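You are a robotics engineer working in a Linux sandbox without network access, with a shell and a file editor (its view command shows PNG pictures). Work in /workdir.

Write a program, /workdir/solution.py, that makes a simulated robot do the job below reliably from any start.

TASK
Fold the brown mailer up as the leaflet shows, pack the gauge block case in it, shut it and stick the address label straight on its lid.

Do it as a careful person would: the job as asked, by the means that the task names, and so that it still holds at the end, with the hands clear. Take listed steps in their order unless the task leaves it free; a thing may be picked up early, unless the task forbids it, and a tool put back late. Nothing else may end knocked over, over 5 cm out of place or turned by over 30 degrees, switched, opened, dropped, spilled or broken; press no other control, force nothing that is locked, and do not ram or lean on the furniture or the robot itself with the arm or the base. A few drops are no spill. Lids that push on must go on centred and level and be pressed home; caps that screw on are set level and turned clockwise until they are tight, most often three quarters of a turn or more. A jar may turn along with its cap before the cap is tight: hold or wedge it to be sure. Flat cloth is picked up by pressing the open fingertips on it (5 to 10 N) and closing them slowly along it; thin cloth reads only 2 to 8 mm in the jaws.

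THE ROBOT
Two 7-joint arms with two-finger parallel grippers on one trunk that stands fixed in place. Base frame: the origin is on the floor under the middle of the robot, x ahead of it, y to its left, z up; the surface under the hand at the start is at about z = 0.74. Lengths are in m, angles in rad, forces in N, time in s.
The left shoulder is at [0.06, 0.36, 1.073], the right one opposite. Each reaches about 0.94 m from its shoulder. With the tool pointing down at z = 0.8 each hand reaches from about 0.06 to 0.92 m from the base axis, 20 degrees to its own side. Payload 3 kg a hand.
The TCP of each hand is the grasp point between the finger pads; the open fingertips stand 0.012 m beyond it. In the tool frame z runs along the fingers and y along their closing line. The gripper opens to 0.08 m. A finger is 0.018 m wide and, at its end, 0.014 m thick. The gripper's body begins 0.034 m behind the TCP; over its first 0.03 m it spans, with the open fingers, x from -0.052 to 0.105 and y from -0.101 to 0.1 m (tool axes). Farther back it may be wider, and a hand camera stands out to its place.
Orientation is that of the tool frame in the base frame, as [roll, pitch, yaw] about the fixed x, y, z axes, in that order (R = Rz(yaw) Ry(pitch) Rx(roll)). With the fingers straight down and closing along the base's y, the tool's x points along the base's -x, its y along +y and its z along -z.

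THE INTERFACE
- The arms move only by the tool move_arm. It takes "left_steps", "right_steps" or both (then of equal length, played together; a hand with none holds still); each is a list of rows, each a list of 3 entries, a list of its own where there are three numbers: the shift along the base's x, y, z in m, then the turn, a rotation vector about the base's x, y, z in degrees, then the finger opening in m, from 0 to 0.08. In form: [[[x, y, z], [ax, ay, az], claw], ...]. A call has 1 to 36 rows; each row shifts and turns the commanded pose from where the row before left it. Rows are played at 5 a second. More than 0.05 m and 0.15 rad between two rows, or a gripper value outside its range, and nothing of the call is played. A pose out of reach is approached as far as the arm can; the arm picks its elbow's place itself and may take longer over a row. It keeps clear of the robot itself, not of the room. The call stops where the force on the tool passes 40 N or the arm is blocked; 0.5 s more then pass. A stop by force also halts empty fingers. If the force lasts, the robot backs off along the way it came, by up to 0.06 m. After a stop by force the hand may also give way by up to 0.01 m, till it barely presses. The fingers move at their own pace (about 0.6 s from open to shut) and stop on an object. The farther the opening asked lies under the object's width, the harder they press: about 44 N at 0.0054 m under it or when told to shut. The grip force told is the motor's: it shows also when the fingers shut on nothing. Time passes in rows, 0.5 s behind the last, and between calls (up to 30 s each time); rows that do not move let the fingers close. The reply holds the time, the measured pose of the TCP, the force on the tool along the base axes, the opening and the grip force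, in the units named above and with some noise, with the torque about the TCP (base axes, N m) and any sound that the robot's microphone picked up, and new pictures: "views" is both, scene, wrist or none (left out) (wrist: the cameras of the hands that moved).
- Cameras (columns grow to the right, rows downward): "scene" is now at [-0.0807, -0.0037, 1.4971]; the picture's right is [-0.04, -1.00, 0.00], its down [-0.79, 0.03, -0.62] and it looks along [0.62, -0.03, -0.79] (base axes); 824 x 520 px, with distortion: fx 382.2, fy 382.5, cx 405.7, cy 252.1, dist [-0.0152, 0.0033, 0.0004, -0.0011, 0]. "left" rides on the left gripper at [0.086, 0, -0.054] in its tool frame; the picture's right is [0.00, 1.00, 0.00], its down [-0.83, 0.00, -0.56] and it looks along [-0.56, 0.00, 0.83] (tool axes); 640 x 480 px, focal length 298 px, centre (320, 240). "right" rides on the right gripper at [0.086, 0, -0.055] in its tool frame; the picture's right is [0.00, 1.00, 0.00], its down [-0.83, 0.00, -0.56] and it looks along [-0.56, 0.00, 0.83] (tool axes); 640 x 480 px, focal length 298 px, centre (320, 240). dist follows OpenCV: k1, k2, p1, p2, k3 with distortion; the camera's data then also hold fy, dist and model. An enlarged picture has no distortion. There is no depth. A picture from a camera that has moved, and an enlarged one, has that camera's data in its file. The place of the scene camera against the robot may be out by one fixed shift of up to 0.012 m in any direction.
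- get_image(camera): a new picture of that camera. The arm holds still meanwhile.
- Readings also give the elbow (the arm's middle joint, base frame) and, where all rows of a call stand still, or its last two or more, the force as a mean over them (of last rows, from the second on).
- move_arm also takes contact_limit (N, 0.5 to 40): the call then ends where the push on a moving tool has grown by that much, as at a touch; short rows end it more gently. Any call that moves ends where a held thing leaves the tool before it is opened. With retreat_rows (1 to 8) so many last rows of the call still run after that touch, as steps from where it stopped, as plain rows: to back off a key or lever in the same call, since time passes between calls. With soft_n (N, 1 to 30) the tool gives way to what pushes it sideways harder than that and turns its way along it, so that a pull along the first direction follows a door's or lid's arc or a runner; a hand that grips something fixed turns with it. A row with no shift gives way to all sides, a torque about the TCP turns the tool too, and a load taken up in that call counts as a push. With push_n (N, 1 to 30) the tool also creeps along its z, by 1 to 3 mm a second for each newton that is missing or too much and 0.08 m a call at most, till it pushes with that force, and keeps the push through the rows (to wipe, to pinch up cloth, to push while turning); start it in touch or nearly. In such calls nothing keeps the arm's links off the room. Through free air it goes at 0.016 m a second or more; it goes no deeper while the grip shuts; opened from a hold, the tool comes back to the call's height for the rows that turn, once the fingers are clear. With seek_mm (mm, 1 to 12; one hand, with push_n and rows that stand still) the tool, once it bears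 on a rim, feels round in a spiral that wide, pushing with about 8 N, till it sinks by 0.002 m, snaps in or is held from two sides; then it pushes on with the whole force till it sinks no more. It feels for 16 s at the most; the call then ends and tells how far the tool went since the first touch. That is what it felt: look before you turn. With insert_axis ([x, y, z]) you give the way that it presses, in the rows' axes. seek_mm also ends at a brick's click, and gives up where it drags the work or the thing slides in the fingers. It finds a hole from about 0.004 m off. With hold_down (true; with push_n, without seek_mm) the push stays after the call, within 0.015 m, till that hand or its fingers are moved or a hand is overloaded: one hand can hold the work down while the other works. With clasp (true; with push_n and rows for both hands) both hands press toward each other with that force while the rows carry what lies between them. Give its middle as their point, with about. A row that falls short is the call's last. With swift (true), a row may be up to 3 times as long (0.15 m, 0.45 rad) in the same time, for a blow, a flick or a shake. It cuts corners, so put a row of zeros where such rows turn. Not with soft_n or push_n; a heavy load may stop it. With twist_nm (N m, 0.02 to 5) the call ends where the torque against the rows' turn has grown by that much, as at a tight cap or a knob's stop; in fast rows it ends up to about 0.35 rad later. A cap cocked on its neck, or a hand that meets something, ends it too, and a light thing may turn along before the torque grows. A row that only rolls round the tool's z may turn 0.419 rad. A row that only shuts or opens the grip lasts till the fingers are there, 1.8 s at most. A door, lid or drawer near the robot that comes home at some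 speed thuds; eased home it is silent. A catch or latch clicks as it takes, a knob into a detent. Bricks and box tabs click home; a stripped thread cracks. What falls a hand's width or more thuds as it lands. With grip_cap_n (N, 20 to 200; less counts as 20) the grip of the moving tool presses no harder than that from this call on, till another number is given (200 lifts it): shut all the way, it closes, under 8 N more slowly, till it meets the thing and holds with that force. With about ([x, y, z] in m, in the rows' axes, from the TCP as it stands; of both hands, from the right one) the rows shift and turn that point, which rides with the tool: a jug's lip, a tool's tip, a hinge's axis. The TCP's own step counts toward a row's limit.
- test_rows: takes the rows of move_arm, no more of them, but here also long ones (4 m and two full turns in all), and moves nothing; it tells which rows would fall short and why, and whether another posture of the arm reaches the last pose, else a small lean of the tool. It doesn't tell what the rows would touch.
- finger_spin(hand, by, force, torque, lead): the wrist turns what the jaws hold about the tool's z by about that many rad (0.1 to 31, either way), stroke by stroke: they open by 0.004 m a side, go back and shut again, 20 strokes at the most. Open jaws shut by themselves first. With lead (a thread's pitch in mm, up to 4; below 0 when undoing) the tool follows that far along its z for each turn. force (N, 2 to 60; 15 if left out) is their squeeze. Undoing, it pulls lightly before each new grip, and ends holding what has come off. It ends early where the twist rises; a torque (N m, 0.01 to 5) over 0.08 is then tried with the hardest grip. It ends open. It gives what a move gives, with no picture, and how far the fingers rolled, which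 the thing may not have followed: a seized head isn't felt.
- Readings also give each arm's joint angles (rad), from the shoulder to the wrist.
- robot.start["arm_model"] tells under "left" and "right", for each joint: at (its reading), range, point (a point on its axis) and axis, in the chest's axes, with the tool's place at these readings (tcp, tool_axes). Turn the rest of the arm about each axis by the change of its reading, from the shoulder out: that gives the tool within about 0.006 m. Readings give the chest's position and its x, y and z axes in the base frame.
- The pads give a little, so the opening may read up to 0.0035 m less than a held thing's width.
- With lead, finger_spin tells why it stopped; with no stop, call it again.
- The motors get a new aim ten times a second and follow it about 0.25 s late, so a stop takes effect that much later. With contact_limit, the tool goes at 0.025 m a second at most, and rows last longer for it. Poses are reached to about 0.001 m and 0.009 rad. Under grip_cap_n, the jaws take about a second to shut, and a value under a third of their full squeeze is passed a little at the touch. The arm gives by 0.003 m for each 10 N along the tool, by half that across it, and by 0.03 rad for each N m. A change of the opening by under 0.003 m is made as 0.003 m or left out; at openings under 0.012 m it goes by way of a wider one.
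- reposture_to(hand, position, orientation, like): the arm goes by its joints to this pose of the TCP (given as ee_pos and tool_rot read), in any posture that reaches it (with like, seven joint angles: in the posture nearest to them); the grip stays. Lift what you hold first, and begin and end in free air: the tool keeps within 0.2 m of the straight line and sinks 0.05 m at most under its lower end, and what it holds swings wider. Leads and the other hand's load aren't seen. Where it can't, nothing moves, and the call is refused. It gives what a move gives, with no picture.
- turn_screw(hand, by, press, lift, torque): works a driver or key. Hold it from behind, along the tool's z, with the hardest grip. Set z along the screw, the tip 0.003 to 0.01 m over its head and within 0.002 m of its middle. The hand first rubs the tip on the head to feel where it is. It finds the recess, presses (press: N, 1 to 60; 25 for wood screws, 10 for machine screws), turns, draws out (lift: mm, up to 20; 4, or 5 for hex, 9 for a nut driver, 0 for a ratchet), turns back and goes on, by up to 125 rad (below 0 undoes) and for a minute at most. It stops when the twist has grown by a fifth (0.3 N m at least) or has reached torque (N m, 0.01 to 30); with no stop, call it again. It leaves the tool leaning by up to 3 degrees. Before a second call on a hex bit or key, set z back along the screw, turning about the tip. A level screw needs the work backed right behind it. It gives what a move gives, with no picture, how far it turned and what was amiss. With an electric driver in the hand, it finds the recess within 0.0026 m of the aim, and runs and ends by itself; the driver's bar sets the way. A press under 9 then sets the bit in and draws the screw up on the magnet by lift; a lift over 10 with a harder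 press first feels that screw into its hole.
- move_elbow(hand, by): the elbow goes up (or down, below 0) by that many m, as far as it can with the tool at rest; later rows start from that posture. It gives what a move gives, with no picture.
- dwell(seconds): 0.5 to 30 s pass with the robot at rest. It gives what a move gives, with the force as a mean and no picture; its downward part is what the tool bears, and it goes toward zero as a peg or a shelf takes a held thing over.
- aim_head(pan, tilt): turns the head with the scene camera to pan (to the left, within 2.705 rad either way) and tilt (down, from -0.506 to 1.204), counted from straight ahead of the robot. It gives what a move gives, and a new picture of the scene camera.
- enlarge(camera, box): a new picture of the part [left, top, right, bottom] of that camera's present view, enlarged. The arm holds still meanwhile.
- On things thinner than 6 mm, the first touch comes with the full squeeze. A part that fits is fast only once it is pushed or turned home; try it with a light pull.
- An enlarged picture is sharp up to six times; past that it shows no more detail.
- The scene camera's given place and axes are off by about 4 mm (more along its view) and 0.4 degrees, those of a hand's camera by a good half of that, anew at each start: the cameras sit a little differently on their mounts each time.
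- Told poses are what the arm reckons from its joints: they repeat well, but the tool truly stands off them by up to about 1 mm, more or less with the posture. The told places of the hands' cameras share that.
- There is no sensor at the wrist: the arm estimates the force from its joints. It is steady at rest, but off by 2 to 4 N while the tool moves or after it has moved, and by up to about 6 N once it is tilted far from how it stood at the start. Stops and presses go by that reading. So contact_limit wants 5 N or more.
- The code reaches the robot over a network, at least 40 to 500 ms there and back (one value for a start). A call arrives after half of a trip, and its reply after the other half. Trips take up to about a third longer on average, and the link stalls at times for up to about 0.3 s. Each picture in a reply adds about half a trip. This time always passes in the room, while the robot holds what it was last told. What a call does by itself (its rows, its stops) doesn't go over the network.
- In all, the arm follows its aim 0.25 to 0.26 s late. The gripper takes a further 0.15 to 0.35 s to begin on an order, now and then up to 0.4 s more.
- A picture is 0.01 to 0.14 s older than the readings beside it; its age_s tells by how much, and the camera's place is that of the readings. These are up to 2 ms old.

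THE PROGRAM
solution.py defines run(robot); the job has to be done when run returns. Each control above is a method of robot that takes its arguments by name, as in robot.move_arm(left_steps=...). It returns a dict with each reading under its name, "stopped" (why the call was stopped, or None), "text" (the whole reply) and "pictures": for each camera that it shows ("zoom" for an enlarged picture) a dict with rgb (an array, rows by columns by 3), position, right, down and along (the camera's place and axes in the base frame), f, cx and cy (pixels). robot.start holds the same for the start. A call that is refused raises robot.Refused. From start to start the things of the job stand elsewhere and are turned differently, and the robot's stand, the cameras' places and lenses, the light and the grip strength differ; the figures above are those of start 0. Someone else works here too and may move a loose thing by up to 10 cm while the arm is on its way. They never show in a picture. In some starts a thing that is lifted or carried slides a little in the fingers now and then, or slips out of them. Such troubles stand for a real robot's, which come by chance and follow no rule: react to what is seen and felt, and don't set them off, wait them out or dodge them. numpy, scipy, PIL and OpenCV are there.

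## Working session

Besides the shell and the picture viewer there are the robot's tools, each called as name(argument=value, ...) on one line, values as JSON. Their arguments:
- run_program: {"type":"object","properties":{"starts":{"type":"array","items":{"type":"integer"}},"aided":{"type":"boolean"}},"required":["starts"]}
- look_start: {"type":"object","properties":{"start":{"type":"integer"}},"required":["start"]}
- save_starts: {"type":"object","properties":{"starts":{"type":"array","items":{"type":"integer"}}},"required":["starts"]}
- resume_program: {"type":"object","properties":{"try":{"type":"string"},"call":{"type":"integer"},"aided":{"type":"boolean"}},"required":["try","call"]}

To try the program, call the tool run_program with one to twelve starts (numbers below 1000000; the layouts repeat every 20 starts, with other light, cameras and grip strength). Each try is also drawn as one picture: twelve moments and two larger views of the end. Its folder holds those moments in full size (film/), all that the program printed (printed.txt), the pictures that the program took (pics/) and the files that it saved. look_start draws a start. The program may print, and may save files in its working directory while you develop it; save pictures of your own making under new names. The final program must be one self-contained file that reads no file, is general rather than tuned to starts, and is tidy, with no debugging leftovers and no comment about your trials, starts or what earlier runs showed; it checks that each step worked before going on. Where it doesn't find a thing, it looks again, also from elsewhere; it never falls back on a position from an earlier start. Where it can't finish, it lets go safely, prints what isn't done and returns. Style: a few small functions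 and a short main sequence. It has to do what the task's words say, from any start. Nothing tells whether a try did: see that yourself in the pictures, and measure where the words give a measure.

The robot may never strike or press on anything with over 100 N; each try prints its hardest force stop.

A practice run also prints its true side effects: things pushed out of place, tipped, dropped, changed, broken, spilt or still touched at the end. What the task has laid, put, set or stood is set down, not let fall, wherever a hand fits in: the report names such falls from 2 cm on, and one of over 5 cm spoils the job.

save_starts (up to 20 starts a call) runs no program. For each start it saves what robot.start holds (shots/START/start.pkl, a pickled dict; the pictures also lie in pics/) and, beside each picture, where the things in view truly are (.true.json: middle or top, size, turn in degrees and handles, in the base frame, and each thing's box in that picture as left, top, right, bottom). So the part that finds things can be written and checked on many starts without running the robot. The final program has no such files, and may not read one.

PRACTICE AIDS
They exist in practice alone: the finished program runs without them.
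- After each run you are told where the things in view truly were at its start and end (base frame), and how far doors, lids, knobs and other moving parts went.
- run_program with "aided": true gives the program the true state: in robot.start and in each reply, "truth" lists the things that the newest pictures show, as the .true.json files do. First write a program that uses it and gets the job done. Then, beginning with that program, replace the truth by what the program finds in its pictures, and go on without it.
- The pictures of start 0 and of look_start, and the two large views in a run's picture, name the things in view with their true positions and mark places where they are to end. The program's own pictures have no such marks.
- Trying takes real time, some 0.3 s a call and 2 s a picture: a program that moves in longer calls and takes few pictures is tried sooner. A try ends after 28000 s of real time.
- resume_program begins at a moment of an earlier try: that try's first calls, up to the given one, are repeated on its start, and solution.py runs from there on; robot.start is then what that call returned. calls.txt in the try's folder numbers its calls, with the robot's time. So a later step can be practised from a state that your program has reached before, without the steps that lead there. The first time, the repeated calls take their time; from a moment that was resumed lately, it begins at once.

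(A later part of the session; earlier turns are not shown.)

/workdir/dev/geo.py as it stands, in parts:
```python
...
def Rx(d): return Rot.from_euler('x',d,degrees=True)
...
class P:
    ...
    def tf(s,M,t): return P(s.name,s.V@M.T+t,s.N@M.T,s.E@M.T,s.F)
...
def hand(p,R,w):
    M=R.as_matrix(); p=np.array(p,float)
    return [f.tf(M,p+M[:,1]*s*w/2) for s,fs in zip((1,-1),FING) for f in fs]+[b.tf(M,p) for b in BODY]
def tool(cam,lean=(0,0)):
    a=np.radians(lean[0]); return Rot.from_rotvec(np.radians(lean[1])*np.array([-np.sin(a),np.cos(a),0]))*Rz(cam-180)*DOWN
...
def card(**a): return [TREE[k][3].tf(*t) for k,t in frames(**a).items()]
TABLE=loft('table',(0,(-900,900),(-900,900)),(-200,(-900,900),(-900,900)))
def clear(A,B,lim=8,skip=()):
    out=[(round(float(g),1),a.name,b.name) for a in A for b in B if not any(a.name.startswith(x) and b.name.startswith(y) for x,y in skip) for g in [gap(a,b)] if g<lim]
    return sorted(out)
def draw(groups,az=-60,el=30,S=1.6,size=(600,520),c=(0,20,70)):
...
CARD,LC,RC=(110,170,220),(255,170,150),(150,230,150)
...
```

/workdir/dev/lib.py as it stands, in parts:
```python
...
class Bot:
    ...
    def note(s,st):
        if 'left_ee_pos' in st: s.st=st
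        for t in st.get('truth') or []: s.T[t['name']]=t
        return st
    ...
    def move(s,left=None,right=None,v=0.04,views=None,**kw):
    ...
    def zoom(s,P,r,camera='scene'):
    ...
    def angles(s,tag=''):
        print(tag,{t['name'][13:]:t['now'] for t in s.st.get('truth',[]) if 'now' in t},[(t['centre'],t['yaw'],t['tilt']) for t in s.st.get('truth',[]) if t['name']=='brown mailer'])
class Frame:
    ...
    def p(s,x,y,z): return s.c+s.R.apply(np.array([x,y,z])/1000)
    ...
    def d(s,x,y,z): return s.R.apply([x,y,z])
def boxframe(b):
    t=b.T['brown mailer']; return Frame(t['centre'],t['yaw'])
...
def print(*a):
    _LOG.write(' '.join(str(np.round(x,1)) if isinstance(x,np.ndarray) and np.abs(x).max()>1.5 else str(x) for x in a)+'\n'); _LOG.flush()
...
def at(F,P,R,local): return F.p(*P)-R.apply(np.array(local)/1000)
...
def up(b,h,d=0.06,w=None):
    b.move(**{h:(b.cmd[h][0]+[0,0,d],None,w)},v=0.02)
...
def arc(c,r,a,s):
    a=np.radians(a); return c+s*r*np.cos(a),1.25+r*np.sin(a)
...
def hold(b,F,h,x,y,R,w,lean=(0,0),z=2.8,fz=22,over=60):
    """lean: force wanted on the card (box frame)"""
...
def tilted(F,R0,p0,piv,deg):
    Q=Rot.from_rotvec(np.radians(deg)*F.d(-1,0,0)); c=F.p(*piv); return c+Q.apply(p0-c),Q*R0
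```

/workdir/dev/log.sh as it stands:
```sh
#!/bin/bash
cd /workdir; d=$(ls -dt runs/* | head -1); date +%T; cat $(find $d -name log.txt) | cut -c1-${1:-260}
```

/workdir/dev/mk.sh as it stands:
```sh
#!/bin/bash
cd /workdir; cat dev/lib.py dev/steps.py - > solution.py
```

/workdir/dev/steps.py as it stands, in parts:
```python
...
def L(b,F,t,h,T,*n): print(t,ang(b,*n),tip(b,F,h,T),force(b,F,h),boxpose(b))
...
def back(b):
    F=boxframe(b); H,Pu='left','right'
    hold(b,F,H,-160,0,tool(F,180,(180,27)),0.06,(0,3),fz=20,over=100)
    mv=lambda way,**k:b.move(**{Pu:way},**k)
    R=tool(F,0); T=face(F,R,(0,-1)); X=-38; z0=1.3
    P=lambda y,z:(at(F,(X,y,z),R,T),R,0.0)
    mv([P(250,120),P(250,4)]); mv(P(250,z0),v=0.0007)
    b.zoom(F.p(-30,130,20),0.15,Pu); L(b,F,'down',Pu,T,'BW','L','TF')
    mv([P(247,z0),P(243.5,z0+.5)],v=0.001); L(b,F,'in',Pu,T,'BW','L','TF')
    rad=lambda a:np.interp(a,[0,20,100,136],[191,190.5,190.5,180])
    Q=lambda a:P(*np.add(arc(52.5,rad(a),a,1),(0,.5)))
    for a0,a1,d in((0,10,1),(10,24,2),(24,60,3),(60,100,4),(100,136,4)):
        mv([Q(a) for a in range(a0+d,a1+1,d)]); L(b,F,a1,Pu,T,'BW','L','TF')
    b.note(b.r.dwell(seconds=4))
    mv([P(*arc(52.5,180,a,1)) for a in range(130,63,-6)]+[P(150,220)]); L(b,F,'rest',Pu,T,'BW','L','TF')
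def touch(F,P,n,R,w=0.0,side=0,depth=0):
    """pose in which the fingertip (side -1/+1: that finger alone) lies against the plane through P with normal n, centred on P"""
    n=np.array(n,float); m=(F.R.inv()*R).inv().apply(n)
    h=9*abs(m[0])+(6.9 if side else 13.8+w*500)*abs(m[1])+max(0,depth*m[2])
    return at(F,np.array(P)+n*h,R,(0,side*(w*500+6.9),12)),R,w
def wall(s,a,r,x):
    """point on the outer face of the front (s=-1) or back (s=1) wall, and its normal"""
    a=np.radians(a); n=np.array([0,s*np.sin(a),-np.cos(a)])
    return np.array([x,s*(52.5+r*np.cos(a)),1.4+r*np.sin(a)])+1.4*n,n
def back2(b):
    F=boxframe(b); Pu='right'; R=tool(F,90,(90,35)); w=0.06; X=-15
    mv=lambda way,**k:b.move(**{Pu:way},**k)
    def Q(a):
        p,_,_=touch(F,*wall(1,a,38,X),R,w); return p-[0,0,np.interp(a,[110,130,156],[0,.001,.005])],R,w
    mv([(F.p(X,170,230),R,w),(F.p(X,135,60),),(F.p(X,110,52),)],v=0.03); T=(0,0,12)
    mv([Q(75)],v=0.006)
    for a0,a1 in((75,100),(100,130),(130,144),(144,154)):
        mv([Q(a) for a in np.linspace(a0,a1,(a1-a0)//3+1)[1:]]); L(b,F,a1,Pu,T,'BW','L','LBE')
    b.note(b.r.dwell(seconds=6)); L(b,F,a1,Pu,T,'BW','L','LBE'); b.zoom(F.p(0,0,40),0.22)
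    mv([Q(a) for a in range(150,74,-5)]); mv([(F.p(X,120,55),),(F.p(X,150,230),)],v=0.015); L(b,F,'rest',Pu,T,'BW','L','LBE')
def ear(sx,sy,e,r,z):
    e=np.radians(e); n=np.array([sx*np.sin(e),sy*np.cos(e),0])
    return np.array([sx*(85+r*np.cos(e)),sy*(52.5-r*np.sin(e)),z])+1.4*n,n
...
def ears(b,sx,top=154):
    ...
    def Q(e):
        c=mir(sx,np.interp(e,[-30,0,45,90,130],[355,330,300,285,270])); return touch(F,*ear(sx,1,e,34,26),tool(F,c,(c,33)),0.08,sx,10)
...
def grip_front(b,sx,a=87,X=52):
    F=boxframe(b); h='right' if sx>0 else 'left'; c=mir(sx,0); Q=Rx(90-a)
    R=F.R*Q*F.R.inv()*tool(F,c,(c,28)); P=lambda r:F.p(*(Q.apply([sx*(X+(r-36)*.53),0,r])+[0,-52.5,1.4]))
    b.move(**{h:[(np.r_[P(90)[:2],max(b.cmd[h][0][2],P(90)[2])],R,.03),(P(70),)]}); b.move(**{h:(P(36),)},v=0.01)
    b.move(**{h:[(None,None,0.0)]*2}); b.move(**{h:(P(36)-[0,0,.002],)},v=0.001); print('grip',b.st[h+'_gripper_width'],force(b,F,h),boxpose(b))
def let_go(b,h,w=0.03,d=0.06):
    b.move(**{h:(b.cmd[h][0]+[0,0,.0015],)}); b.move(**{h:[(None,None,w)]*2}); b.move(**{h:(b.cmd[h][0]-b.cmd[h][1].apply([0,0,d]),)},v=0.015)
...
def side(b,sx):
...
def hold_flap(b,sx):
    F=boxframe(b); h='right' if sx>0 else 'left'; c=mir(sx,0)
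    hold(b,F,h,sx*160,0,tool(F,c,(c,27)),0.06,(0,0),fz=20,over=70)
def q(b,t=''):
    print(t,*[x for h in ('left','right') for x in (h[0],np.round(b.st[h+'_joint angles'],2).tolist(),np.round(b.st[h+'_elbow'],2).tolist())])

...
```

resume_program(try="030_start0", call=27, aided=true)

```text
start 0: the program crashed; ended at 127 s after 24 calls; force stops 1, the hardest at 40 N; side effects: mailer flap is still touched; mailer left inner is still touched; picture: runs/037_start0/film.png
truly, at the start (base frame, m): brown mailer middle [0.465, -0.039, 0.741], turned -104.0 degrees; gauge block case middle [0.558, -0.265, 0.752], turned -106.0 degrees; brown mailer inside top [0.469, -0.04, 0.743], turned -104.0 degrees; address label middle [0.559, 0.198, 0.815], turned -59.0 degrees; label feeder middle [0.596, 0.221, 0.777], turned -59.0 degrees; brown mailer left inner wall middle [0.506, 0.124, 0.741], turned to 0.0 degrees (shut 90.0, open 0.0); brown mailer right wall top middle [0.43, -0.176, 0.741], turned to 0.0 degrees (shut 90.0, open 0.0); brown mailer right inner wall middle [0.424, -0.202, 0.741], turned to 0.0 degrees (shut 90.0, open 0.0); brown mailer right back ear middle [0.512, -0.162, 0.741], turned to 0.0 degrees (shut 90.0, open 0.0); brown mailer left wall top middle [0.499, 0.097, 0.741], turned to 0.0 degrees (shut 90.0, open 0.0); brown mailer right outer wall middle [0.437, -0.149, 0.741], turned to -0.0 degrees (shut 90.0, open 0.0); brown mailer left outer wall middle [0.492, 0.07, 0.741], turned to -0.0 degrees (shut 90.0, open 0.0); small round plug gauge middle [0.48, -0.407, 0.786], turned -90.0 degrees; brown mailer right lid wing middle [0.591, -0.169, 0.741], turned to 0.0 degrees (shut 90.0, open 0.0); brown mailer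 left back ear middle [0.564, 0.046, 0.741], turned to 0.0 degrees (shut 90.0, open 0.0); brown mailer right front ear middle [0.365, -0.125, 0.741], turned to -0.0 degrees (shut 90.0, open 0.0)
truly, at the end (base frame, m): brown mailer middle [0.342, -0.055, 0.741], turned -93.0 degrees; gauge block case middle [0.558, -0.265, 0.752], turned -106.0 degrees; brown mailer inside top [0.346, -0.055, 0.743], turned -93.0 degrees; address label middle [0.559, 0.198, 0.815], turned -59.0 degrees; brown mailer left wall top middle [0.349, 0.085, 0.742], turned to -0.4 degrees (shut 90.0, open 0.0); brown mailer left inner wall middle [0.35, 0.113, 0.741], turned to 0.4 degrees (shut 90.0, open 0.0); brown mailer tuck flap middle [0.509, -0.063, 0.858], turned to 1.5 degrees (shut 90.0, open 0.0); brown mailer left outer wall middle [0.347, 0.058, 0.742], turned to 0.0 degrees (shut 90.0, open 0.0); brown mailer left back ear middle [0.422, 0.049, 0.748], turned to 1.0 degrees (shut 90.0, open 0.0); brown mailer left front ear middle [0.283, 0.052, 0.764], turned to -30.3 degrees (shut 90.0, open 0.0); brown mailer lid middle [0.47, -0.061, 0.798], turned to 40.5 degrees (shut 90.0, open 0.0); brown mailer left lid wing middle [0.475, 0.033, 0.799], turned to 0.2 degrees (shut 90.0, open 0.0); brown mailer right lid wing middle [0.466, -0.155, 0.799], turned to 0.2 degrees (shut 90.0, open 0.0); brown mailer back wall middle [0.419, -0.059, 0.748], turned to 16.3 degrees (shut 90.0, open 0.0); brown mailer front wall middle [0.29, -0.053, 0.766], turned to 88.9 degrees (shut 90.0, open 0.0); brown mailer right back ear middle [0.412, -0.166, 0.748], turned to 0.6 degrees (shut 90.0, open 0.0)
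truly, parts that move: brown mailer left inner wall turns from 90 (shut) to 0 (open) degrees: 0 at the start, 0 to 0.8 on the way, 0.4 at the end; brown mailer right wall top turns from 90 (shut) to 0 (open) degrees: 0 at the start, 0 to 0 on the way, -0 at the end; brown mailer right inner wall turns from 90 (shut) to 0 (open) degrees: 0 at the start, 0 to 0 on the way, 0 at the end; brown mailer right back ear turns from 90 (shut) to 0 (open) degrees: 0 at the start, 0 to 0.6 on the way, 0.6 at the end; brown mailer left wall top turns from 90 (shut) to 0 (open) degrees: 0 at the start, -0.7 to 0 on the way, -0.4 at the end; brown mailer right outer wall turns from 90 (shut) to 0 (open) degrees: -0 at the start, -0 to 0.1 on the way, 0.1 at the end; brown mailer left outer wall turns from 90 (shut) to 0 (open) degrees: -0 at the start, -0.3 to 0.2 on the way, 0 at the end; brown mailer right lid wing turns from 90 (shut) to 0 (open) degrees: 0 at the start, 0 to 0.2 on the way, 0.2 at the end
Traceback (most recent call last):
  File "solution.py", line 293, in run
    z(); carry(b,0.375,-0.06,-90); back(b); back2(b); z()
                                            ~~~~~^^^
  File "solution.py", line 229, in back2
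    mv([(F.p(X,170,230),R,w),(F.p(X,135,60),),(F.p(X,110,52),)],v=0.03); T=(0,0,12)
    ~~^^^^^^^^^^^^^^^^^^^^^^^^^^^^^^^^^^^^^^^^^^^^^^^^^^^^^^^^^^^^^^^^^
  File "solution.py", line 226, in <lambda>
    mv=lambda way,**k:b.move(**{Pu:way},**k)
                      ~~~~~~^^^^^^^^^^^^^^^^
  File "solution.py", line 52, in move
    if s.strict: raise SystemError('stopped')
                 ^^^^^^^^^^^^^^^^^^^^^^^^^^^^
SystemError: stopped
```

```bash
cd /workdir; dev/log.sh 200
```

```text
14:33:48
 BW=0 FW=90 LBE=0 LFE=-30 LIW=0 LOW=0 LWT=0 L=1 RBE=0 RFE=-30 ROW=0 RWT=-0 ([0.377, -0.021, 0.742], -90.0, 0)
grip 0.0024
carried ([0.375, -0.06, 0.742], -90.0, 0) FW=89.0
hold [ 0.4 -0.1  1. ] [-0.6 -4.1 20.8] [-0.1  0.8 -5.7]
down BW=0.2 L=0.7 TF=0.0 [-38.3 250.6   1. ] [-2.5  1.8  0.3] ([0.375, -0.06, 0.742], -90.0, 0)
in BW=0.4 L=0.7 TF=0.0 [-38.  244.8   2.2] [-2.1  5.3 -0.2] ([0.375, -0.06, 0.742], -90.0, 0)
10 BW=6.3 L=5.7 TF=0.8 [-37.6 241.1  35.3] [-1.1  1.9 -2.4] ([0.375, -0.06, 0.742], -90.0, 0)
24 BW=14.0 L=12.7 TF=3.2 [-38.3 227.1  78.8] [-0.8  4.1 -1.6] ([0.374, -0.06, 0.742], -90.0, 0)
60 BW=49.1 L=13.7 TF=3.7 [-37.8 147.8 166.7] [ 0.5  4.  -2.4] ([0.374, -0.06, 0.742], -90.0, 0)
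100 BW=88.8 L=13.0 TF=4.0 [-38.5  19.9 190.5] [-0.6  1.   4.4] ([0.374, -0.06, 0.741], -90.0, 0)
136 BW=96.9 L=49.9 TF=5.2 [-38.  -77.4 126.9] [-0.5  2.   1.8] ([0.374, -0.06, 0.742], -90.0, 0)
rest BW=41.5 L=25.5 TF=1.3 [-37.3 150.6 219.7] [-1.5 -2.6  0.1] ([0.375, -0.06, 0.742], -90.0, 0)
STOPPED stopped in row 24 (right hand): the force on the tool passed its limit at 40 N (the readin
```

```bash
cd /workdir; python3 - <<'E'
s=open('dev/steps.py').read()
s=s.replace("rad=lambda a:np.interp(a,[0,20,100,136],[191,190.5,190.5,180])","rad=lambda a:np.interp(a,[0,20,50,96],[191.5,191,191,191.5])")
s=s.replace("((0,10,1),(10,24,2),(24,60,3),(60,100,4),(100,136,4))","((0,10,1),(10,24,2),(24,60,3),(60,96,4))")
s=s.replace("mv([P(*arc(52.5,180,a,1)) for a in range(130,63,-6)]+[P(150,220)])","mv([P(*arc(52.5,191.5,a,1)) for a in range(90,35,-6)]+[P(225,130)])")
s=s.replace("""    mv([(F.p(X,170,230),R,w),(F.p(X,135,60),),(F.p(X,110,52),)],v=0.03); T=(0,0,12)
    mv([Q(75)],v=0.006)
    for a0,a1 in((75,100),(100,130),(130,144),(144,154)):""","""    S=lambda a,r:touch(F,*wall(1,a,r,X),R,w); T=(0,0,12)
    mv([S(38,205),S(38,172)],v=0.02); b.zoom(F.p(0,100,80),0.2)
    mv([S(a,172) for a in range(42,99,4)]); L(b,F,'up',Pu,T,'BW','L','TF')
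    mv([S(98,r) for r in range(164,40,-8)]+[Q(100)]); L(b,F,'slid',Pu,T,'BW','L','TF')
    for a0,a1 in((100,130),(130,144),(144,154)):""")
open('dev/steps.py','w').write(s)
E
grep -n "" runs/037_start0/calls.txt | sed -n '28,40p' | cut -c1-150
dev/mk.sh <<'E'
def run(robot):
    b=Bot(robot); z=lambda:(b.zoom(np.array([.38,-.05,.76]),0.2),b.angles())
    z(); back(b); back2(b); z()
    ears(b,1); q(b); up(b,'left',0.08); hold_flap(b,1); z(); ears(b,-1); q(b); z()
    side(b,-1); q(b)
E
```

```text
28:28 72.5 s get_image
29:29 72.9 s enlarge
30:30 74.7 s move_arm
31:31 76.3 s move_arm
32:32 78.0 s move_arm
33:33 79.4 s move_arm
34:34 81.8 s move_arm
35:35 84.1 s move_arm
36:36 85.3 s move_arm
37:37 87.2 s move_arm
38:38 88.6 s move_arm
39:39 92.5 s move_arm
40:40 94.3 s move_arm
```

resume_program(try="037_start0", call=34, aided=true)

```text
start 0: the program crashed; ended at 125 s after 19 calls; force stops 0; side effects: mailer left inner is still touched; picture: runs/038_start0/film.png
truly, at the start (base frame, m): brown mailer middle [0.465, -0.039, 0.741], turned -104.0 degrees; gauge block case middle [0.558, -0.265, 0.752], turned -106.0 degrees; brown mailer inside top [0.469, -0.04, 0.743], turned -104.0 degrees; address label middle [0.559, 0.198, 0.815], turned -59.0 degrees; label feeder middle [0.596, 0.221, 0.777], turned -59.0 degrees; brown mailer left inner wall middle [0.506, 0.124, 0.741], turned to 0.0 degrees (shut 90.0, open 0.0); brown mailer right wall top middle [0.43, -0.176, 0.741], turned to 0.0 degrees (shut 90.0, open 0.0); brown mailer right inner wall middle [0.424, -0.202, 0.741], turned to 0.0 degrees (shut 90.0, open 0.0); brown mailer right back ear middle [0.512, -0.162, 0.741], turned to 0.0 degrees (shut 90.0,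 open 0.0); brown mailer left wall top middle [0.499, 0.097, 0.741], turned to 0.0 degrees (shut 90.0, open 0.0); brown mailer right outer wall middle [0.437, -0.149, 0.741], turned to -0.0 degrees (shut 90.0, open 0.0); brown mailer left outer wall middle [0.492, 0.07, 0.741], turned to -0.0 degrees (shut 90.0, open 0.0); small round plug gauge middle [0.48, -0.407, 0.786], turned -90.0 degrees; brown mailer right lid wing middle [0.591, -0.169, 0.741], turned to 0.0 degrees (shut 90.0, open 0.0); brown mailer left back ear middle [0.564, 0.046, 0.741], turned to 0.0 degrees (shut 90.0, open 0.0); brown mailer right front ear middle [0.365, -0.125, 0.741], turned to -0.0 degrees (shut 90.0, open 0.0)
truly, at the end (base frame, m): brown mailer middle [0.375, -0.06, 0.742], turned -90.0 degrees; gauge block case middle [0.558, -0.265, 0.752], turned -106.0 degrees; brown mailer inside top [0.379, -0.06, 0.743], turned -90.0 degrees; address label middle [0.559, 0.198, 0.815], turned -59.0 degrees; brown mailer left inner wall middle [0.375, 0.108, 0.741], turned to 0.7 degrees (shut 90.0, open 0.0); brown mailer left wall top middle [0.375, 0.081, 0.741], turned to -0.6 degrees (shut 90.0, open 0.0); brown mailer left outer wall middle [0.375, 0.053, 0.742], turned to -0.1 degrees (shut 90.0, open 0.0); brown mailer left front ear middle [0.311, 0.045, 0.764], turned to -30.3 degrees (shut 90.0, open 0.0); brown mailer left back ear middle [0.451, 0.047, 0.742], turned to 0.0 degrees (shut 90.0, open 0.0); brown mailer front wall middle [0.322, -0.06, 0.766], turned to 89.0 degrees (shut 90.0, open 0.0); brown mailer left lid wing middle [0.529, 0.034, 0.742], turned to 0.2 degrees (shut 90.0, open 0.0); brown mailer back wall middle [0.452, -0.06, 0.742], turned to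 -0.1 degrees (shut 90.0, open 0.0); brown mailer lid middle [0.527, -0.061, 0.742], turned to 0.4 degrees (shut 90.0, open 0.0); brown mailer right back ear middle [0.45, -0.168, 0.742], turned to 0.1 degrees (shut 90.0, open 0.0); brown mailer right lid wing middle [0.528, -0.155, 0.742], turned to 0.2 degrees (shut 90.0, open 0.0); brown mailer right outer wall middle [0.374, -0.173, 0.742], turned to 0.1 degrees (shut 90.0, open 0.0)
truly, parts that move: brown mailer left inner wall turns from 90 (shut) to 0 (open) degrees: 0 at the start, 0 to 0.7 on the way, 0.7 at the end; brown mailer right wall top turns from 90 (shut) to 0 (open) degrees: 0 at the start, 0 to 0 on the way, -0 at the end; brown mailer right inner wall turns from 90 (shut) to 0 (open) degrees: 0 at the start, 0 to 0 on the way, 0 at the end; brown mailer right back ear turns from 90 (shut) to 0 (open) degrees: 0 at the start, 0 to 0.1 on the way, 0.1 at the end; brown mailer left wall top turns from 90 (shut) to 0 (open) degrees: 0 at the start, -0.6 to 0 on the way, -0.6 at the end; brown mailer right outer wall turns from 90 (shut) to 0 (open) degrees: -0 at the start, -0 to 0.1 on the way, 0.1 at the end; brown mailer left outer wall turns from 90 (shut) to 0 (open) degrees: -0 at the start, -0.1 to -0 on the way, -0.1 at the end; brown mailer right lid wing turns from 90 (shut) to 0 (open) degrees: 0 at the start, 0 to 0.2 on the way, 0.2 at the end
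Traceback (most recent call last):
  File "solution.py", line 295, in run
    z(); back(b); back2(b); z()
                  ~~~~~^^^
  File "solution.py", line 231, in back2
    mv([S(a,172) for a in range(42,99,4)]); L(b,F,'up',Pu,T,'BW','L','TF')
    ~~^^^^^^^^^^^^^^^^^^^^^^^^^^^^^^^^^^^^
  File "solution.py", line 226, in <lambda>
    mv=lambda way,**k:b.move(**{Pu:way},**k)
                      ~~~~~~^^^^^^^^^^^^^^^^
  File "solution.py", line 61, in move
    if why: raise SystemError('blocked')
            ^^^^^^^^^^^^^^^^^^^^^^^^^^^^
SystemError: blocked
```

```bash
cd /workdir; dev/log.sh 200
```

```text
14:38:32
 BW=0 FW=89 LBE=0 LFE=-30 LIW=0 LOW=0 LWT=0 L=1 RBE=0 RFE=-30 ROW=0 RWT=-0 ([0.375, -0.06, 0.742], -90.0, 0)
hold [ 0.2 -0.5  1. ] [-0.8 -2.8 20.2] [-0.2  0.3 -5. ]
down BW=0.2 L=0.7 TF=0.0 [-37.8 250.5   1.1] [-1.4 -0.6 -0.4] ([0.375, -0.06, 0.742], -90.0, 0)
in BW=0.3 L=0.7 TF=0.0 [-37.7 244.8   1.9] [-1.6  3.2 -1.4] ([0.375, -0.06, 0.742], -90.0, 0)
10 BW=-0.1 L=0.4 TF=0.0 [-38.1 241.7  34.6] [-0.1 -0.5 -3.1] ([0.375, -0.06, 0.742], -90.0, 0)
24 BW=-0.1 L=0.4 TF=0.0 [-38.2 227.9  79.2] [-0.5  1.8 -1.8] ([0.375, -0.06, 0.742], -90.0, 0)
60 BW=-0.1 L=0.4 TF=0.0 [-38.4 148.5 166.8] [-1.6  1.7 -0.4] ([0.375, -0.06, 0.742], -90.0, 0)
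96 BW=-0.1 L=0.4 TF=None [-38.1  32.7 192. ] [0.2 3.  0.2] ([0.375, -0.06, 0.742], -90.0, 0)
rest BW=-0.1 L=0.4 TF=0.0 [-38.3 225.3 129.4] [-1.1  1.1  0.5] ([0.375, -0.06, 0.742], -90.0, 0)
OFF right [ 0.0299  0.0003 -0.0014] 0.3 ['right hand out of reach, approached as far as the arm can: row 13 (row 13: the arm would meet the other arm; short by 0.005 m and 0.0 rad)']
```

```bash
cd /workdir/dev; cat > tmp.py <<'E'
from geo import *
def rotx(deg,piv):
    M=Rx(deg).as_matrix(); c=np.array(piv); return M,c-M@c
for beta in (0,20,35,42):
    M,t=rotx(-beta,(0,52.5,1.4))
    C=[p.tf(M,t) for p in card(FW=89,LFE=-30,RFE=-30,BW=beta)]
    R=tool(180,(180,28)); p=np.array([-52,-52.5,37.])
    Lh=hand(M@p+t,Rx(-beta)*R,0)
    R2=tool(90,(60,14)); p2=np.array([50,70,2.8])-R2.apply([9,0,12])
    Rh=hand(p2,R2,0)
    print(beta,clear(Lh,C+[TABLE],12,[('tip','FW'),('fin','FW')]),'|',clear(Rh,C,12,[('tip','BW')]),'|',clear(Lh,Rh,60))
cv2.imwrite('m.png',np.hstack([draw([(C,CARD),(Lh,LC),(Rh,RC)],az,el,1.3) for az,el in((-60,30),(0,5),(-90,85))]))
E
python3 tmp.py | cut -c1-700
```

```text
0 [(10.2, 'body', 'FW'), (11.0, 'mid', 'FW'), (11.8, 'body', 'LFE')] | [(2.5, 'tip+', 'B'), (4.2, 'tip-', 'B')] | [(16.5, 'body', 'body'), (31.4, 'body', 'pilot'), (57.4, 'l7', 'body')]
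20 [(10.2, 'body', 'FW'), (11.0, 'mid', 'FW'), (11.8, 'body', 'LFE')] | [(2.1, 'tip+', 'B'), (3.7, 'tip-', 'B')] | [(12.3, 'body', 'body'), (31.4, 'body', 'pilot'), (34.4, 'black', 'body'), (34.9, 'mid', 'pilot'), (36.2, 'l7', 'pilot'), (43.1, 'pilot', 'body'), (44.8, 'black', 'l7'), (46.9, 'black', 'pilot'), (49.2, 'fin+', 'body'), (50.0, 'mid', 'body'), (53.2, 'black', 'mid'), (53.6, 'l7', 'body'), (56.0, 'tip+', 'l7'), (58.7, 'black', 'fin-')]
35 [(10.2, 'body', 'FW'), (11.0, 'mid', 'FW'), (11.8, 'body', 'LFE')] | [(1.6, 'tip+', 'B'), (3.1, 'tip-', 'B')] | [(12.1, 'body', 'body'), (20.7, 'black', 'pilot'), (21.3, 'black', 'body'), (27.8, 'mid', 'body'), (31.2, 'mid', 'pilot'), (31.4, 'body', 'pilot'), (35.6, 'fin+', 'body'), (35.7, 'fin+', 'pilot'), (36.2, 'l7', 'pilot'), (43.1, 'pilot', 'body'), (44.8, 'black', 'l7'), (46.2, 'tip+', 'body'), (50.4, 'l7', 'body'), (52.7, 'fin-', 'body'), (53.2, 'black', 'mid'), (56.0, 'tip+', 'l7'), (56.0, 'tip-', 'l7'), (58.1, 'tip-', 'body'), (58.6, 'tip+', 'pilot')]
42 [(10.2, 'body', 'FW'), (11.0, 'mid', 'FW'), (11.8, 'body', 'LFE')] | [(1.3, 'tip+', 'B'), (2.7, 'tip-', 'B')] | [(8.2, 'black', 'body'), (12.0, 'body', 'body'), (12.5, 'black', 'pilot'), (20.4, 'mid', 'body'), (26.4, 'fin+', 'body'), (31.2, 'mid', 'pilot'), (31.4, 'body', 'pilot'), (34.7, 'tip+', 'body'), (36.2, 'l7', 'pilot'), (37.1, 'fin-', 'body'), (43.1, 'pilot', 'body'), (44.8, 'black', 'l7'), (45.5, 'tip-', 'body'), (47.2, 'tip+', 'pilot'), (49.6, 'fin-', 'pilot'), (50.2, 'l7', 'body'), (53.2, 'black', 'mid'), (56.0, 'tip+', 'l7'), (56.0, 'tip-', 'l7'), (56.1, 'fin+', 'pilot'), (58.0, 'tip-', 'pilot')]
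```

View /workdir/dev/m.png

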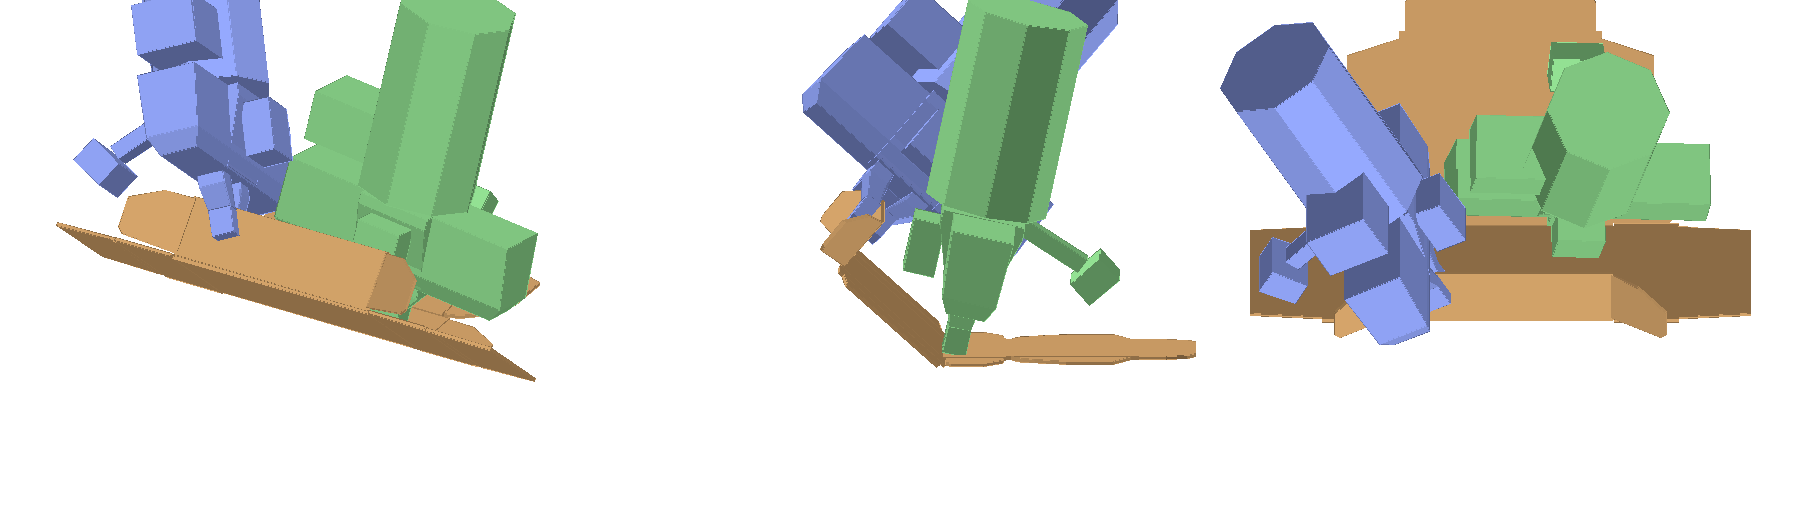

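```bash
cd /workdir; python3 - <<'E'
s=open('dev/lib.py').read()
s=s.replace("if why: raise SystemError('blocked')","if why: q(s); raise SystemError('blocked')")
open('dev/lib.py','w').write(s)
s=open('dev/steps.py').read()
i=s.index('def back2'); j=s.index('def ear(')
s=s[:i]+'''def tilt(b,top=42):
    F=boxframe(b); p0,R0=b.cmd['left']; p0=p0+[0,0,.001]
    hold(b,F,'right',62,74,tool(F,90,(60,14)),0.0,fz=22,over=70)
    Q=lambda a:tilted(F,R0,p0,(0,52.5,1.4),a)
    b.move(left=[Q(a) for a in range(2,top+1,2)]); b.note(b.r.dwell(seconds=4)); b.zoom(F.p(0,30,40),0.2); L(b,F,'tilted','left',(0,0,12),'BW','FW','L'); q(b)
    b.move(left=[Q(a) for a in range(top-3,23,-3)])
    b.move(right=[(F.p(80,100,60),),(F.p(110,170,140),)],v=0.02)
    b.move(left=[Q(a) for a in range(21,-1,-3)]); let_go(b,'left'); b.zoom(F.p(0,30,40),0.2); L(b,F,'flat','left',(0,0,12),'BW','FW','L')
def back2(b):
    F=boxframe(b); Pu='right'; w=0.06; T=(0,0,12)
    mv=lambda way,**k:b.move(**{Pu:way},**k)
    def E(a):
        R=tool(F,90,(90,np.interp(a,[30,90],[0,35]))); y,z=arc(52.5,194.5,a,1); k=np.interp(a,[12,20,60,98],[30,30,22,18])
        return at(F,(10,y+1,z),R,(-9.5,0,12-k)),R,w
    R=tool(F,90,(90,35))
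    def Q(a):
        p,_,_=touch(F,*wall(1,a,38,-15),R,w); return p-[0,0,np.interp(a,[110,130,156],[0,.001,.005])],R,w
    S=lambda a,r:touch(F,*wall(1,a,r,np.interp(r,[40,170],[-15,10])),R,w)
    p,R1,_=E(14); mv([(np.r_[p[:2]+F.d(0,.004,0)[:2],b.cmd[Pu][0][2]],R1,w),(p+F.d(0,.004,0),)],v=0.03); b.zoom(F.p(0,130,60),0.2)
    for a0,a1 in((14,32),(32,50),(50,74),(74,98)):
        mv([E(a) for a in range(a0+3,a1+1,3)]); L(b,F,a1,Pu,T,'BW','L','TF')
    q(b)
    mv([S(100,r) for r in range(172,40,-8)]+[Q(100)]); L(b,F,'slid',Pu,T,'BW','L','TF')
    for a0,a1 in((100,130),(130,144),(144,154)):
        mv([Q(a) for a in np.linspace(a0,a1,(a1-a0)//3+1)[1:]]); L(b,F,a1,Pu,T,'BW','L','LBE')
    b.note(b.r.dwell(seconds=6)); L(b,F,a1,Pu,T,'BW','L','LBE'); b.zoom(F.p(0,0,40),0.22)
    mv([Q(a) for a in range(150,74,-5)]); mv([(F.p(-15,120,55),),(F.p(0,150,230),)],v=0.015); L(b,F,'rest',Pu,T,'BW','L','LBE')
'''+s[j:]
open('dev/steps.py','w').write(s)
E
dev/mk.sh <<'E'
def run(robot):
    b=Bot(robot); z=lambda:(b.zoom(np.array([.38,-.05,.76]),0.2),b.angles())
    z(); grip_front(b,-1,89); tilt(b); up(b,'left',0.03); hold_flap(b,-1); back2(b); z()
    ears(b,1); q(b); up(b,'left',0.08); hold_flap(b,1); z(); ears(b,-1); q(b); z()
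    side(b,-1); q(b)
E
```

```text
(no output)
```

resume_program(try="037_start0", call=34, aided=true)

```text
start 0: the program ran to its end; ended at 323 s after 110 calls; force stops 0; side effects: mailer right inner is still touched; picture: runs/039_start0/film.png
truly, at the start (base frame, m): brown mailer middle [0.465, -0.039, 0.741], turned -104.0 degrees; gauge block case middle [0.558, -0.265, 0.752], turned -106.0 degrees; brown mailer inside top [0.469, -0.04, 0.743], turned -104.0 degrees; address label middle [0.559, 0.198, 0.815], turned -59.0 degrees; label feeder middle [0.596, 0.221, 0.777], turned -59.0 degrees; brown mailer left inner wall middle [0.506, 0.124, 0.741], turned to 0.0 degrees (shut 90.0, open 0.0); brown mailer right wall top middle [0.43, -0.176, 0.741], turned to 0.0 degrees (shut 90.0, open 0.0); brown mailer right inner wall middle [0.424, -0.202, 0.741], turned to 0.0 degrees (shut 90.0, open 0.0); brown mailer right back ear middle [0.512, -0.162, 0.741], turned to 0.0 degrees (shut 90.0, open 0.0); brown mailer left wall top middle [0.499, 0.097, 0.741], turned to 0.0 degrees (shut 90.0, open 0.0); brown mailer right outer wall middle [0.437, -0.149, 0.741], turned to -0.0 degrees (shut 90.0, open 0.0); brown mailer left outer wall middle [0.492, 0.07, 0.741], turned to -0.0 degrees (shut 90.0, open 0.0); small round plug gauge middle [0.48, -0.407, 0.786], turned -90.0 degrees; brown mailer right lid wing middle [0.591, -0.169, 0.741], turned to 0.0 degrees (shut 90.0, open 0.0); brown mailer left back ear middle [0.564, 0.046, 0.741], turned to 0.0 degrees (shut 90.0, open 0.0); brown mailer right front ear middle [0.365, -0.125, 0.741], turned to -0.0 degrees (shut 90.0, open 0.0)
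truly, at the end (base frame, m): brown mailer middle [0.374, -0.061, 0.742], turned -90.0 degrees; gauge block case middle [0.552, -0.295, 0.752], turned -99.0 degrees; brown mailer inside top [0.378, -0.061, 0.743], turned -90.0 degrees; brown mailer right inner wall middle [0.373, -0.229, 0.741], turned to 0.9 degrees (shut 90.0, open 0.0); brown mailer right wall top middle [0.373, -0.202, 0.741], turned to 0.0 degrees (shut 90.0, open 0.0); brown mailer right outer wall middle [0.373, -0.174, 0.742], turned to -1.1 degrees (shut 90.0, open 0.0); brown mailer left front ear middle [0.343, 0.025, 0.766], turned to 89.2 degrees (shut 90.0, open 0.0); brown mailer left lid wing middle [0.441, 0.034, 0.842], turned to 0.1 degrees (shut 90.0, open 0.0); brown mailer right back ear middle [0.407, -0.146, 0.768], turned to 89.9 degrees (shut 90.0, open 0.0); brown mailer left back ear middle [0.408, 0.025, 0.768], turned to 87.4 degrees (shut 90.0, open 0.0); brown mailer right front ear middle [0.342, -0.146, 0.767], turned to 88.9 degrees (shut 90.0, open 0.0); brown mailer left outer wall middle [0.374, 0.052, 0.745], turned to 7.3 degrees (shut 90.0, open 0.0); brown mailer left wall top middle [0.374, 0.08, 0.748], turned to -1.5 degrees (shut 90.0, open 0.0); brown mailer lid middle [0.441, -0.061, 0.841], turned to 0.9 degrees (shut 90.0, open 0.0); brown mailer left inner wall middle [0.375, 0.107, 0.75], turned to -1.2 degrees (shut 90.0, open 0.0); brown mailer front wall middle [0.32, -0.061, 0.766], turned to 85.7 degrees (shut 90.0, open 0.0)
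truly, parts that move: brown mailer left inner wall turns from 90 (shut) to 0 (open) degrees: 0 at the start, -1.2 to 10.5 on the way, -1.2 at the end; brown mailer right wall top turns from 90 (shut) to 0 (open) degrees: 0 at the start, -0.8 to 0.3 on the way, 0 at the end; brown mailer right inner wall turns from 90 (shut) to 0 (open) degrees: 0 at the start, 0 to 1.1 on the way, 0.9 at the end; brown mailer right back ear turns from 90 (shut) to 0 (open) degrees: 0 at the start, -26.2 to 153.9 on the way, 89.9 at the end; brown mailer left wall top turns from 90 (shut) to 0 (open) degrees: 0 at the start, -1.6 to 11.2 on the way, -1.5 at the end; brown mailer right outer wall turns from 90 (shut) to 0 (open) degrees: -0 at the start, -1.3 to 3.7 on the way, -1.1 at the end; brown mailer left outer wall turns from 90 (shut) to 0 (open) degrees: -0 at the start, -0.4 to 7.3 on the way, 7.3 at the end; brown mailer right lid wing turns from 90 (shut) to 0 (open) degrees: 0 at the start, 0 to 0.6 on the way, 0.5 at the end
```

```bash
cd /workdir; dev/log.sh 200
```

```text
14:47:15
 BW=0 FW=89 LBE=0 LFE=-30 LIW=0 LOW=0 LWT=0 L=1 RBE=0 RFE=-30 ROW=0 RWT=-0 ([0.375, -0.06, 0.742], -90.0, 0)
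grip 0.0028 [-0.3 -1.4  8.9] ([0.374, -0.06, 0.742], -90.0, 0)
hold [-2.5  1.   1.4] [ 0.1 -2.8 22. ] [ 0.9 -1.7 -7.7]
tilted BW=40.7 FW=90.1 L=0.3 [-46.2 -10.2  88.8] [-1.1 -0.9 -1.5] ([0.388, -0.06, 0.776], -90.0, 41)
 l [-0.16, 0.55, 0.8, 2.3, 0.59, 0.8, -1.27] [0.28, 0.34, 1.31] r [0.32, 0.46, 0.2, 2.43, 0.3, 0.4, -2.93] [0.26, -0.28, 1.32]
flat BW=17.6 FW=88.8 L=0.4 [-74.3 -53.1  79.4] [-0.2 -1.5 -0.3] ([0.374, -0.06, 0.741], -90.0, 0)
hold [-0.8  0.4  1.3] [ 0.7 -0.4 19.2] [ 0.1 -0.6 -5. ]
32 BW=26.5 L=4.0 TF=0.1 [ 10.3 229.7  76.7] [-1.4  4.8  0.3] ([0.374, -0.06, 0.742], -90.0, 0)
50 BW=41.0 L=10.2 TF=2.7 [  9.6 183.8 123.6] [-1.   3.  -1.7] ([0.373, -0.06, 0.742], -90.0, 0)
74 BW=66.1 L=10.7 TF=2.9 [  9.8 108.2 165.7] [-1.6  3.4 -1.1] ([0.373, -0.06, 0.742], -90.0, 0)
98 BW=93.4 L=10.3 TF=2.9 [  9.4  25.  173.2] [-0.7  2.2 -1.1] ([0.373, -0.06, 0.742], -90.0, 0)
 l [-0.41, 0.75, 0.96, 2.71, 0.59, -0.28, -1.81] [0.32, 0.4, 1.27] r [0.33, 0.22, 0.25, 2.17, 0.28, 1.28, -2.7] [0.19, -0.29, 1.36]
slid BW=95.8 L=1.1 TF=1.1 [-14.7  56.1  39.7] [-0.1  2.9  2.4] ([0.373, -0.06, 0.742], -90.0, 0)
130 BW=128.0 L=1.1 LBE=0.1 [-14.8  33.5  31.5] [-1.1  4.   1.6] ([0.373, -0.06, 0.742], -90.0, 0)
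144 BW=139.2 L=1.1 LBE=-4.1 [-14.7  27.2  25.5] [ 1.5  4.1 12.7] ([0.373, -0.06, 0.741], -90.0, 0)
154 BW=144.0 L=1.1 LBE=-13.5 [-14.8  24.8  22.8] [ 4.9  4.6 22.2] ([0.373, -0.06, 0.741], -90.0, 0)
154 BW=147.2 L=1.1 LBE=-26.0 [-14.8  23.7  21.2] [ 4.2  2.6 19.1] ([0.373, -0.06, 0.741], -90.0, 0)
rest BW=86.5 L=1.1 LBE=-11.4 [ -0.5 144.1 219.2] [-1.7  1.7 -0.5] ([0.373, -0.06, 0.742], -90.0, 0)
 BW=86 FW=89 LBE=-11 LFE=-30 LIW=1 LLW=0 LOW=-0 LWT=-1 L=1 RBE=-11 RLW=1 TF=1 ([0.373, -0.06, 0.742], -90.0, 0)
30 RBE=29.1 BW=None [156.7  78.1  25.3] [-1.6  2.4  0.3] ([0.373, -0.06, 0.742], -90.0, 0)
90 RBE=93.7 BW=None [140.8  32.   25.6] [1.7 1.  0.3] ([0.373, -0.06, 0.742], -90.0, 0)
130 RBE=134.2 BW=None [119.3  20.4  25.3] [1.7 1.5 0.8] ([0.373, -0.06, 0.742], -90.0, 0)
154 RBE=153.9 BW=82.5 [106.   29.6  25.2] [-0.4 -1.1  0.9] ([0.373, -0.06, 0.742], -90.0, 0)
rest RBE=90.0 BW=None [144.3  35.9  95.6] [-1.5  0.6 -1. ] ([0.373, -0.06, 0.742], -90.0, 0)
30 RFE=33.6 FW=89.6 [125.3 -46.1  12.6] [-0.9 -1.1 -0.2] ([0.373, -0.06, 0.742], -90.0, 0)
90 RFE=91.3 FW=90.4 [ 99.7 -14.2  13. ] [ 0.7 -0.4 -1.1] ([0.374, -0.06, 0.742], -90.0, 0)
130 RFE=128.8 FW=89.4 [ 74.8 -11.2  13.3] [ 1.2  0.8 -0.1] ([0.374, -0.06, 0.742], -90.0, 0)
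154 RFE=152.2 FW=86.9 [ 58.6 -21.1  13.1] [ 2.1  2.7 -1.1] ([0.374, -0.06, 0.742], -90.0, 0)
rest RFE=89.0 FW=None [105.3 -16.4  83.1] [-0.7  0.6 -1.9] ([0.374, -0.06, 0.742], -90.0, 0)
 l [-0.41, 0.75, 0.96, 2.71, 0.58, -0.28, -1.8] [0.32, 0.4, 1.27] r [2.12, 0.17, -1.38, 2.82, 1.66, 0.32, -0.85] [0.09, -0.26, 1.38]
hold [-2.3  1.3  0.6] [-0.6  0.3 21.2] [-0.1 -0.3 -5.3]
 LBE=-11 LFE=-30 LIW=1 LLW=0 LOW=0 LWT=-1 RBE=90 RFE=89 RIW=0 RLW=1 ROW=-0 RWT=-0 ([0.374, -0.06, 0.742], -90.0, 0)
30 LBE=31.5 BW=None [-156.1   75.3   25.3] [-0.2  1.3  0.3] ([0.373, -0.06, 0.742], -90.0, 0)
90 LBE=90.2 BW=None [-140.    29.8   25. ] [-1.7  1.9 -0.4] ([0.373, -0.06, 0.742], -90.0, 0)
130 LBE=128.9 BW=None [-119.1   18.4   25.2] [-2.4  0.2  1.3] ([0.373, -0.06, 0.742], -90.0, 0)
154 LBE=150.0 BW=84.8 [-105.8   26.6   25.2] [-1.7 -0.5  0.4] ([0.373, -0.06, 0.742], -90.0, 0)
rest LBE=87.5 BW=None [-143.9   33.5   95.2] [-2.2 -0.5 -1.5] ([0.373, -0.06, 0.742], -90.0, 0)
30 LFE=29.3 FW=87.5 [-124.6  -47.9   13.5] [-0.1 -1.4  0.4] ([0.374, -0.06, 0.742], -90.0, 0)
90 LFE=88.0 FW=90.6 [-99.9 -16.4  12.6] [-2.2 -0.8  1.8] ([0.374, -0.06, 0.742], -90.0, 0)
130 LFE=129.5 FW=89.3 [-75.  -14.   13.1] [-2.   0.1  1.4] ([0.374, -0.06, 0.742], -90.0, 0)
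154 LFE=153.5 FW=85.6 [-58.4 -23.5  12.7] [-2.   1.6 -0.2] ([0.374, -0.06, 0.742], -90.0, 0)
rest LFE=89.9 FW=None [-105.3  -19.    83.4] [-0.  -0.3 -0.4] ([0.374, -0.06, 0.742], -90.0, 0)
 l [-0.97, 1.39, 1.35, 2.65, -1.86, 1.0, 1.75] [0.3, 0.57, 1.11] r [1.45, 0.58, -0.98, 2.7, 1.81, 0.88, -2.72] [0.15, -0.16, 1.31]
 LBE=88 LFE=90 LIW=1 LLW=0 LOW=0 LWT=-1 RBE=90 RFE=89 RIW=1 RLW=0 ROW=-0 RWT=-1 ([0.374, -0.06, 0.742], -90.0, 0)
in LOW=0.1 LWT=-0.5 LIW=0.4 LFE=89.8 LBE=87.5 BW=81.4 [-190.2   -6.7    0.6] [-10.9   1.    2.9] ([0.374, -0.061, 0.742], -90.0, 0)
16 LOW=5.3 LWT=11.2 LIW=10.5 LFE=89.8 LBE=87.5 BW=None [-185.1   -6.6   28.3] [-6.1  0.5  1.2] ([0.374, -0.061, 0.742], -90.0, 0)
60 LOW=7.2 LWT=-1.6 LIW=-1.2 LFE=89.8 LBE=87.5 BW=None [-138.1   -6.6   88.5] [-1.7 -1.1  0.3] ([0.374, -0.061, 0.742], -90.0, 0)
96 LOW=7.3 LWT=-1.6 LIW=-1.2 LFE=89.8 LBE=87.5 BW=None [-77.1  -6.1 101.6] [-2.7  0.6  1.9] ([0.374, -0.061, 0.742], -90.0, 0)
40 LOW=7.3 LWT=-1.6 LIW=-1.2 LFE=89.8 LBE=87.5 BW=None [-59.8  -6.6  86.4] [-1.1 -0.4  1.9] ([0.374, -0.061, 0.742], -90.0, 0)
65 LOW=7.3 LWT=-1.6 LIW=-1.2 LFE=89.8 LBE=87.5 BW=None [-48.   -6.7  70.2] [-1.5  0.3  2.2] ([0.374, -0.061, 0.742], -90.0, 0)
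90 LOW=7.3 LWT=-1.6 LIW=-1.2 LFE=89.8 LBE=87.5 BW=None [-39.2  -6.5  51.5] [-0.1  1.3  2.3] ([0.374, -0.061, 0.742], -90.0, 0)
115 LOW=7.3 LWT=-1.6 LIW=-1.2 LFE=89.8 LBE=87.5 BW=None [-40.2  -6.9  39.1] [-0.9  0.9  3.1] ([0.374, -0.061, 0.742], -90.0, 0)
36 LOW=7.3 LWT=-1.6 LIW=None LFE=89.8 LBE=87.5 BW=81.4 [-34.3  -6.2  31.2] [-0.8  1.2  2. ] ([0.374, -0.061, 0.742], -90.0, 0)
0.036 []
24 LOW=7.3 LWT=-1.6 LIW=-1.2 LFE=89.8 LBE=87.5 BW=None [-40.   -7.   23.2] [-0.4  1.2  1.4] ([0.374, -0.061, 0.742], -90.0, 0)
0.024 []
12 LOW=7.3 LWT=-1.6 LIW=-1.2 LFE=89.8 LBE=87.5 BW=None [-46.3  -6.8  23.6] [-0.1  0.4  1. ] ([0.374, -0.061, 0.742], -90.0, 0)
0.012 []
squeeze LOW=7.3 LWT=-1.6 LIW=-1.2 LFE=89.4 LBE=87.5 BW=None [-46.4  -6.9  23.6] [-0.1  0.2  0.8] ([0.374, -0.061, 0.742], -90.0, 0)
0.0024 []
done LOW=7.3 LWT=-1.5 LIW=-1.2 LFE=89.2 LBE=87.4 BW=None [-46.6  -6.8  84.6] [-1.6  0.  -0.1] ([0.374, -0.061, 0.742], -90.0, 0)
 l [-0.68, 1.28, 1.43, 2.42, -1.47, 1.25, 1.71] [0.35, 0.49, 1.15] r [1.45, 0.58, -0.98, 2.7, 1.81, 0.88, -2.72] [0.15, -0.16, 1.31]
```

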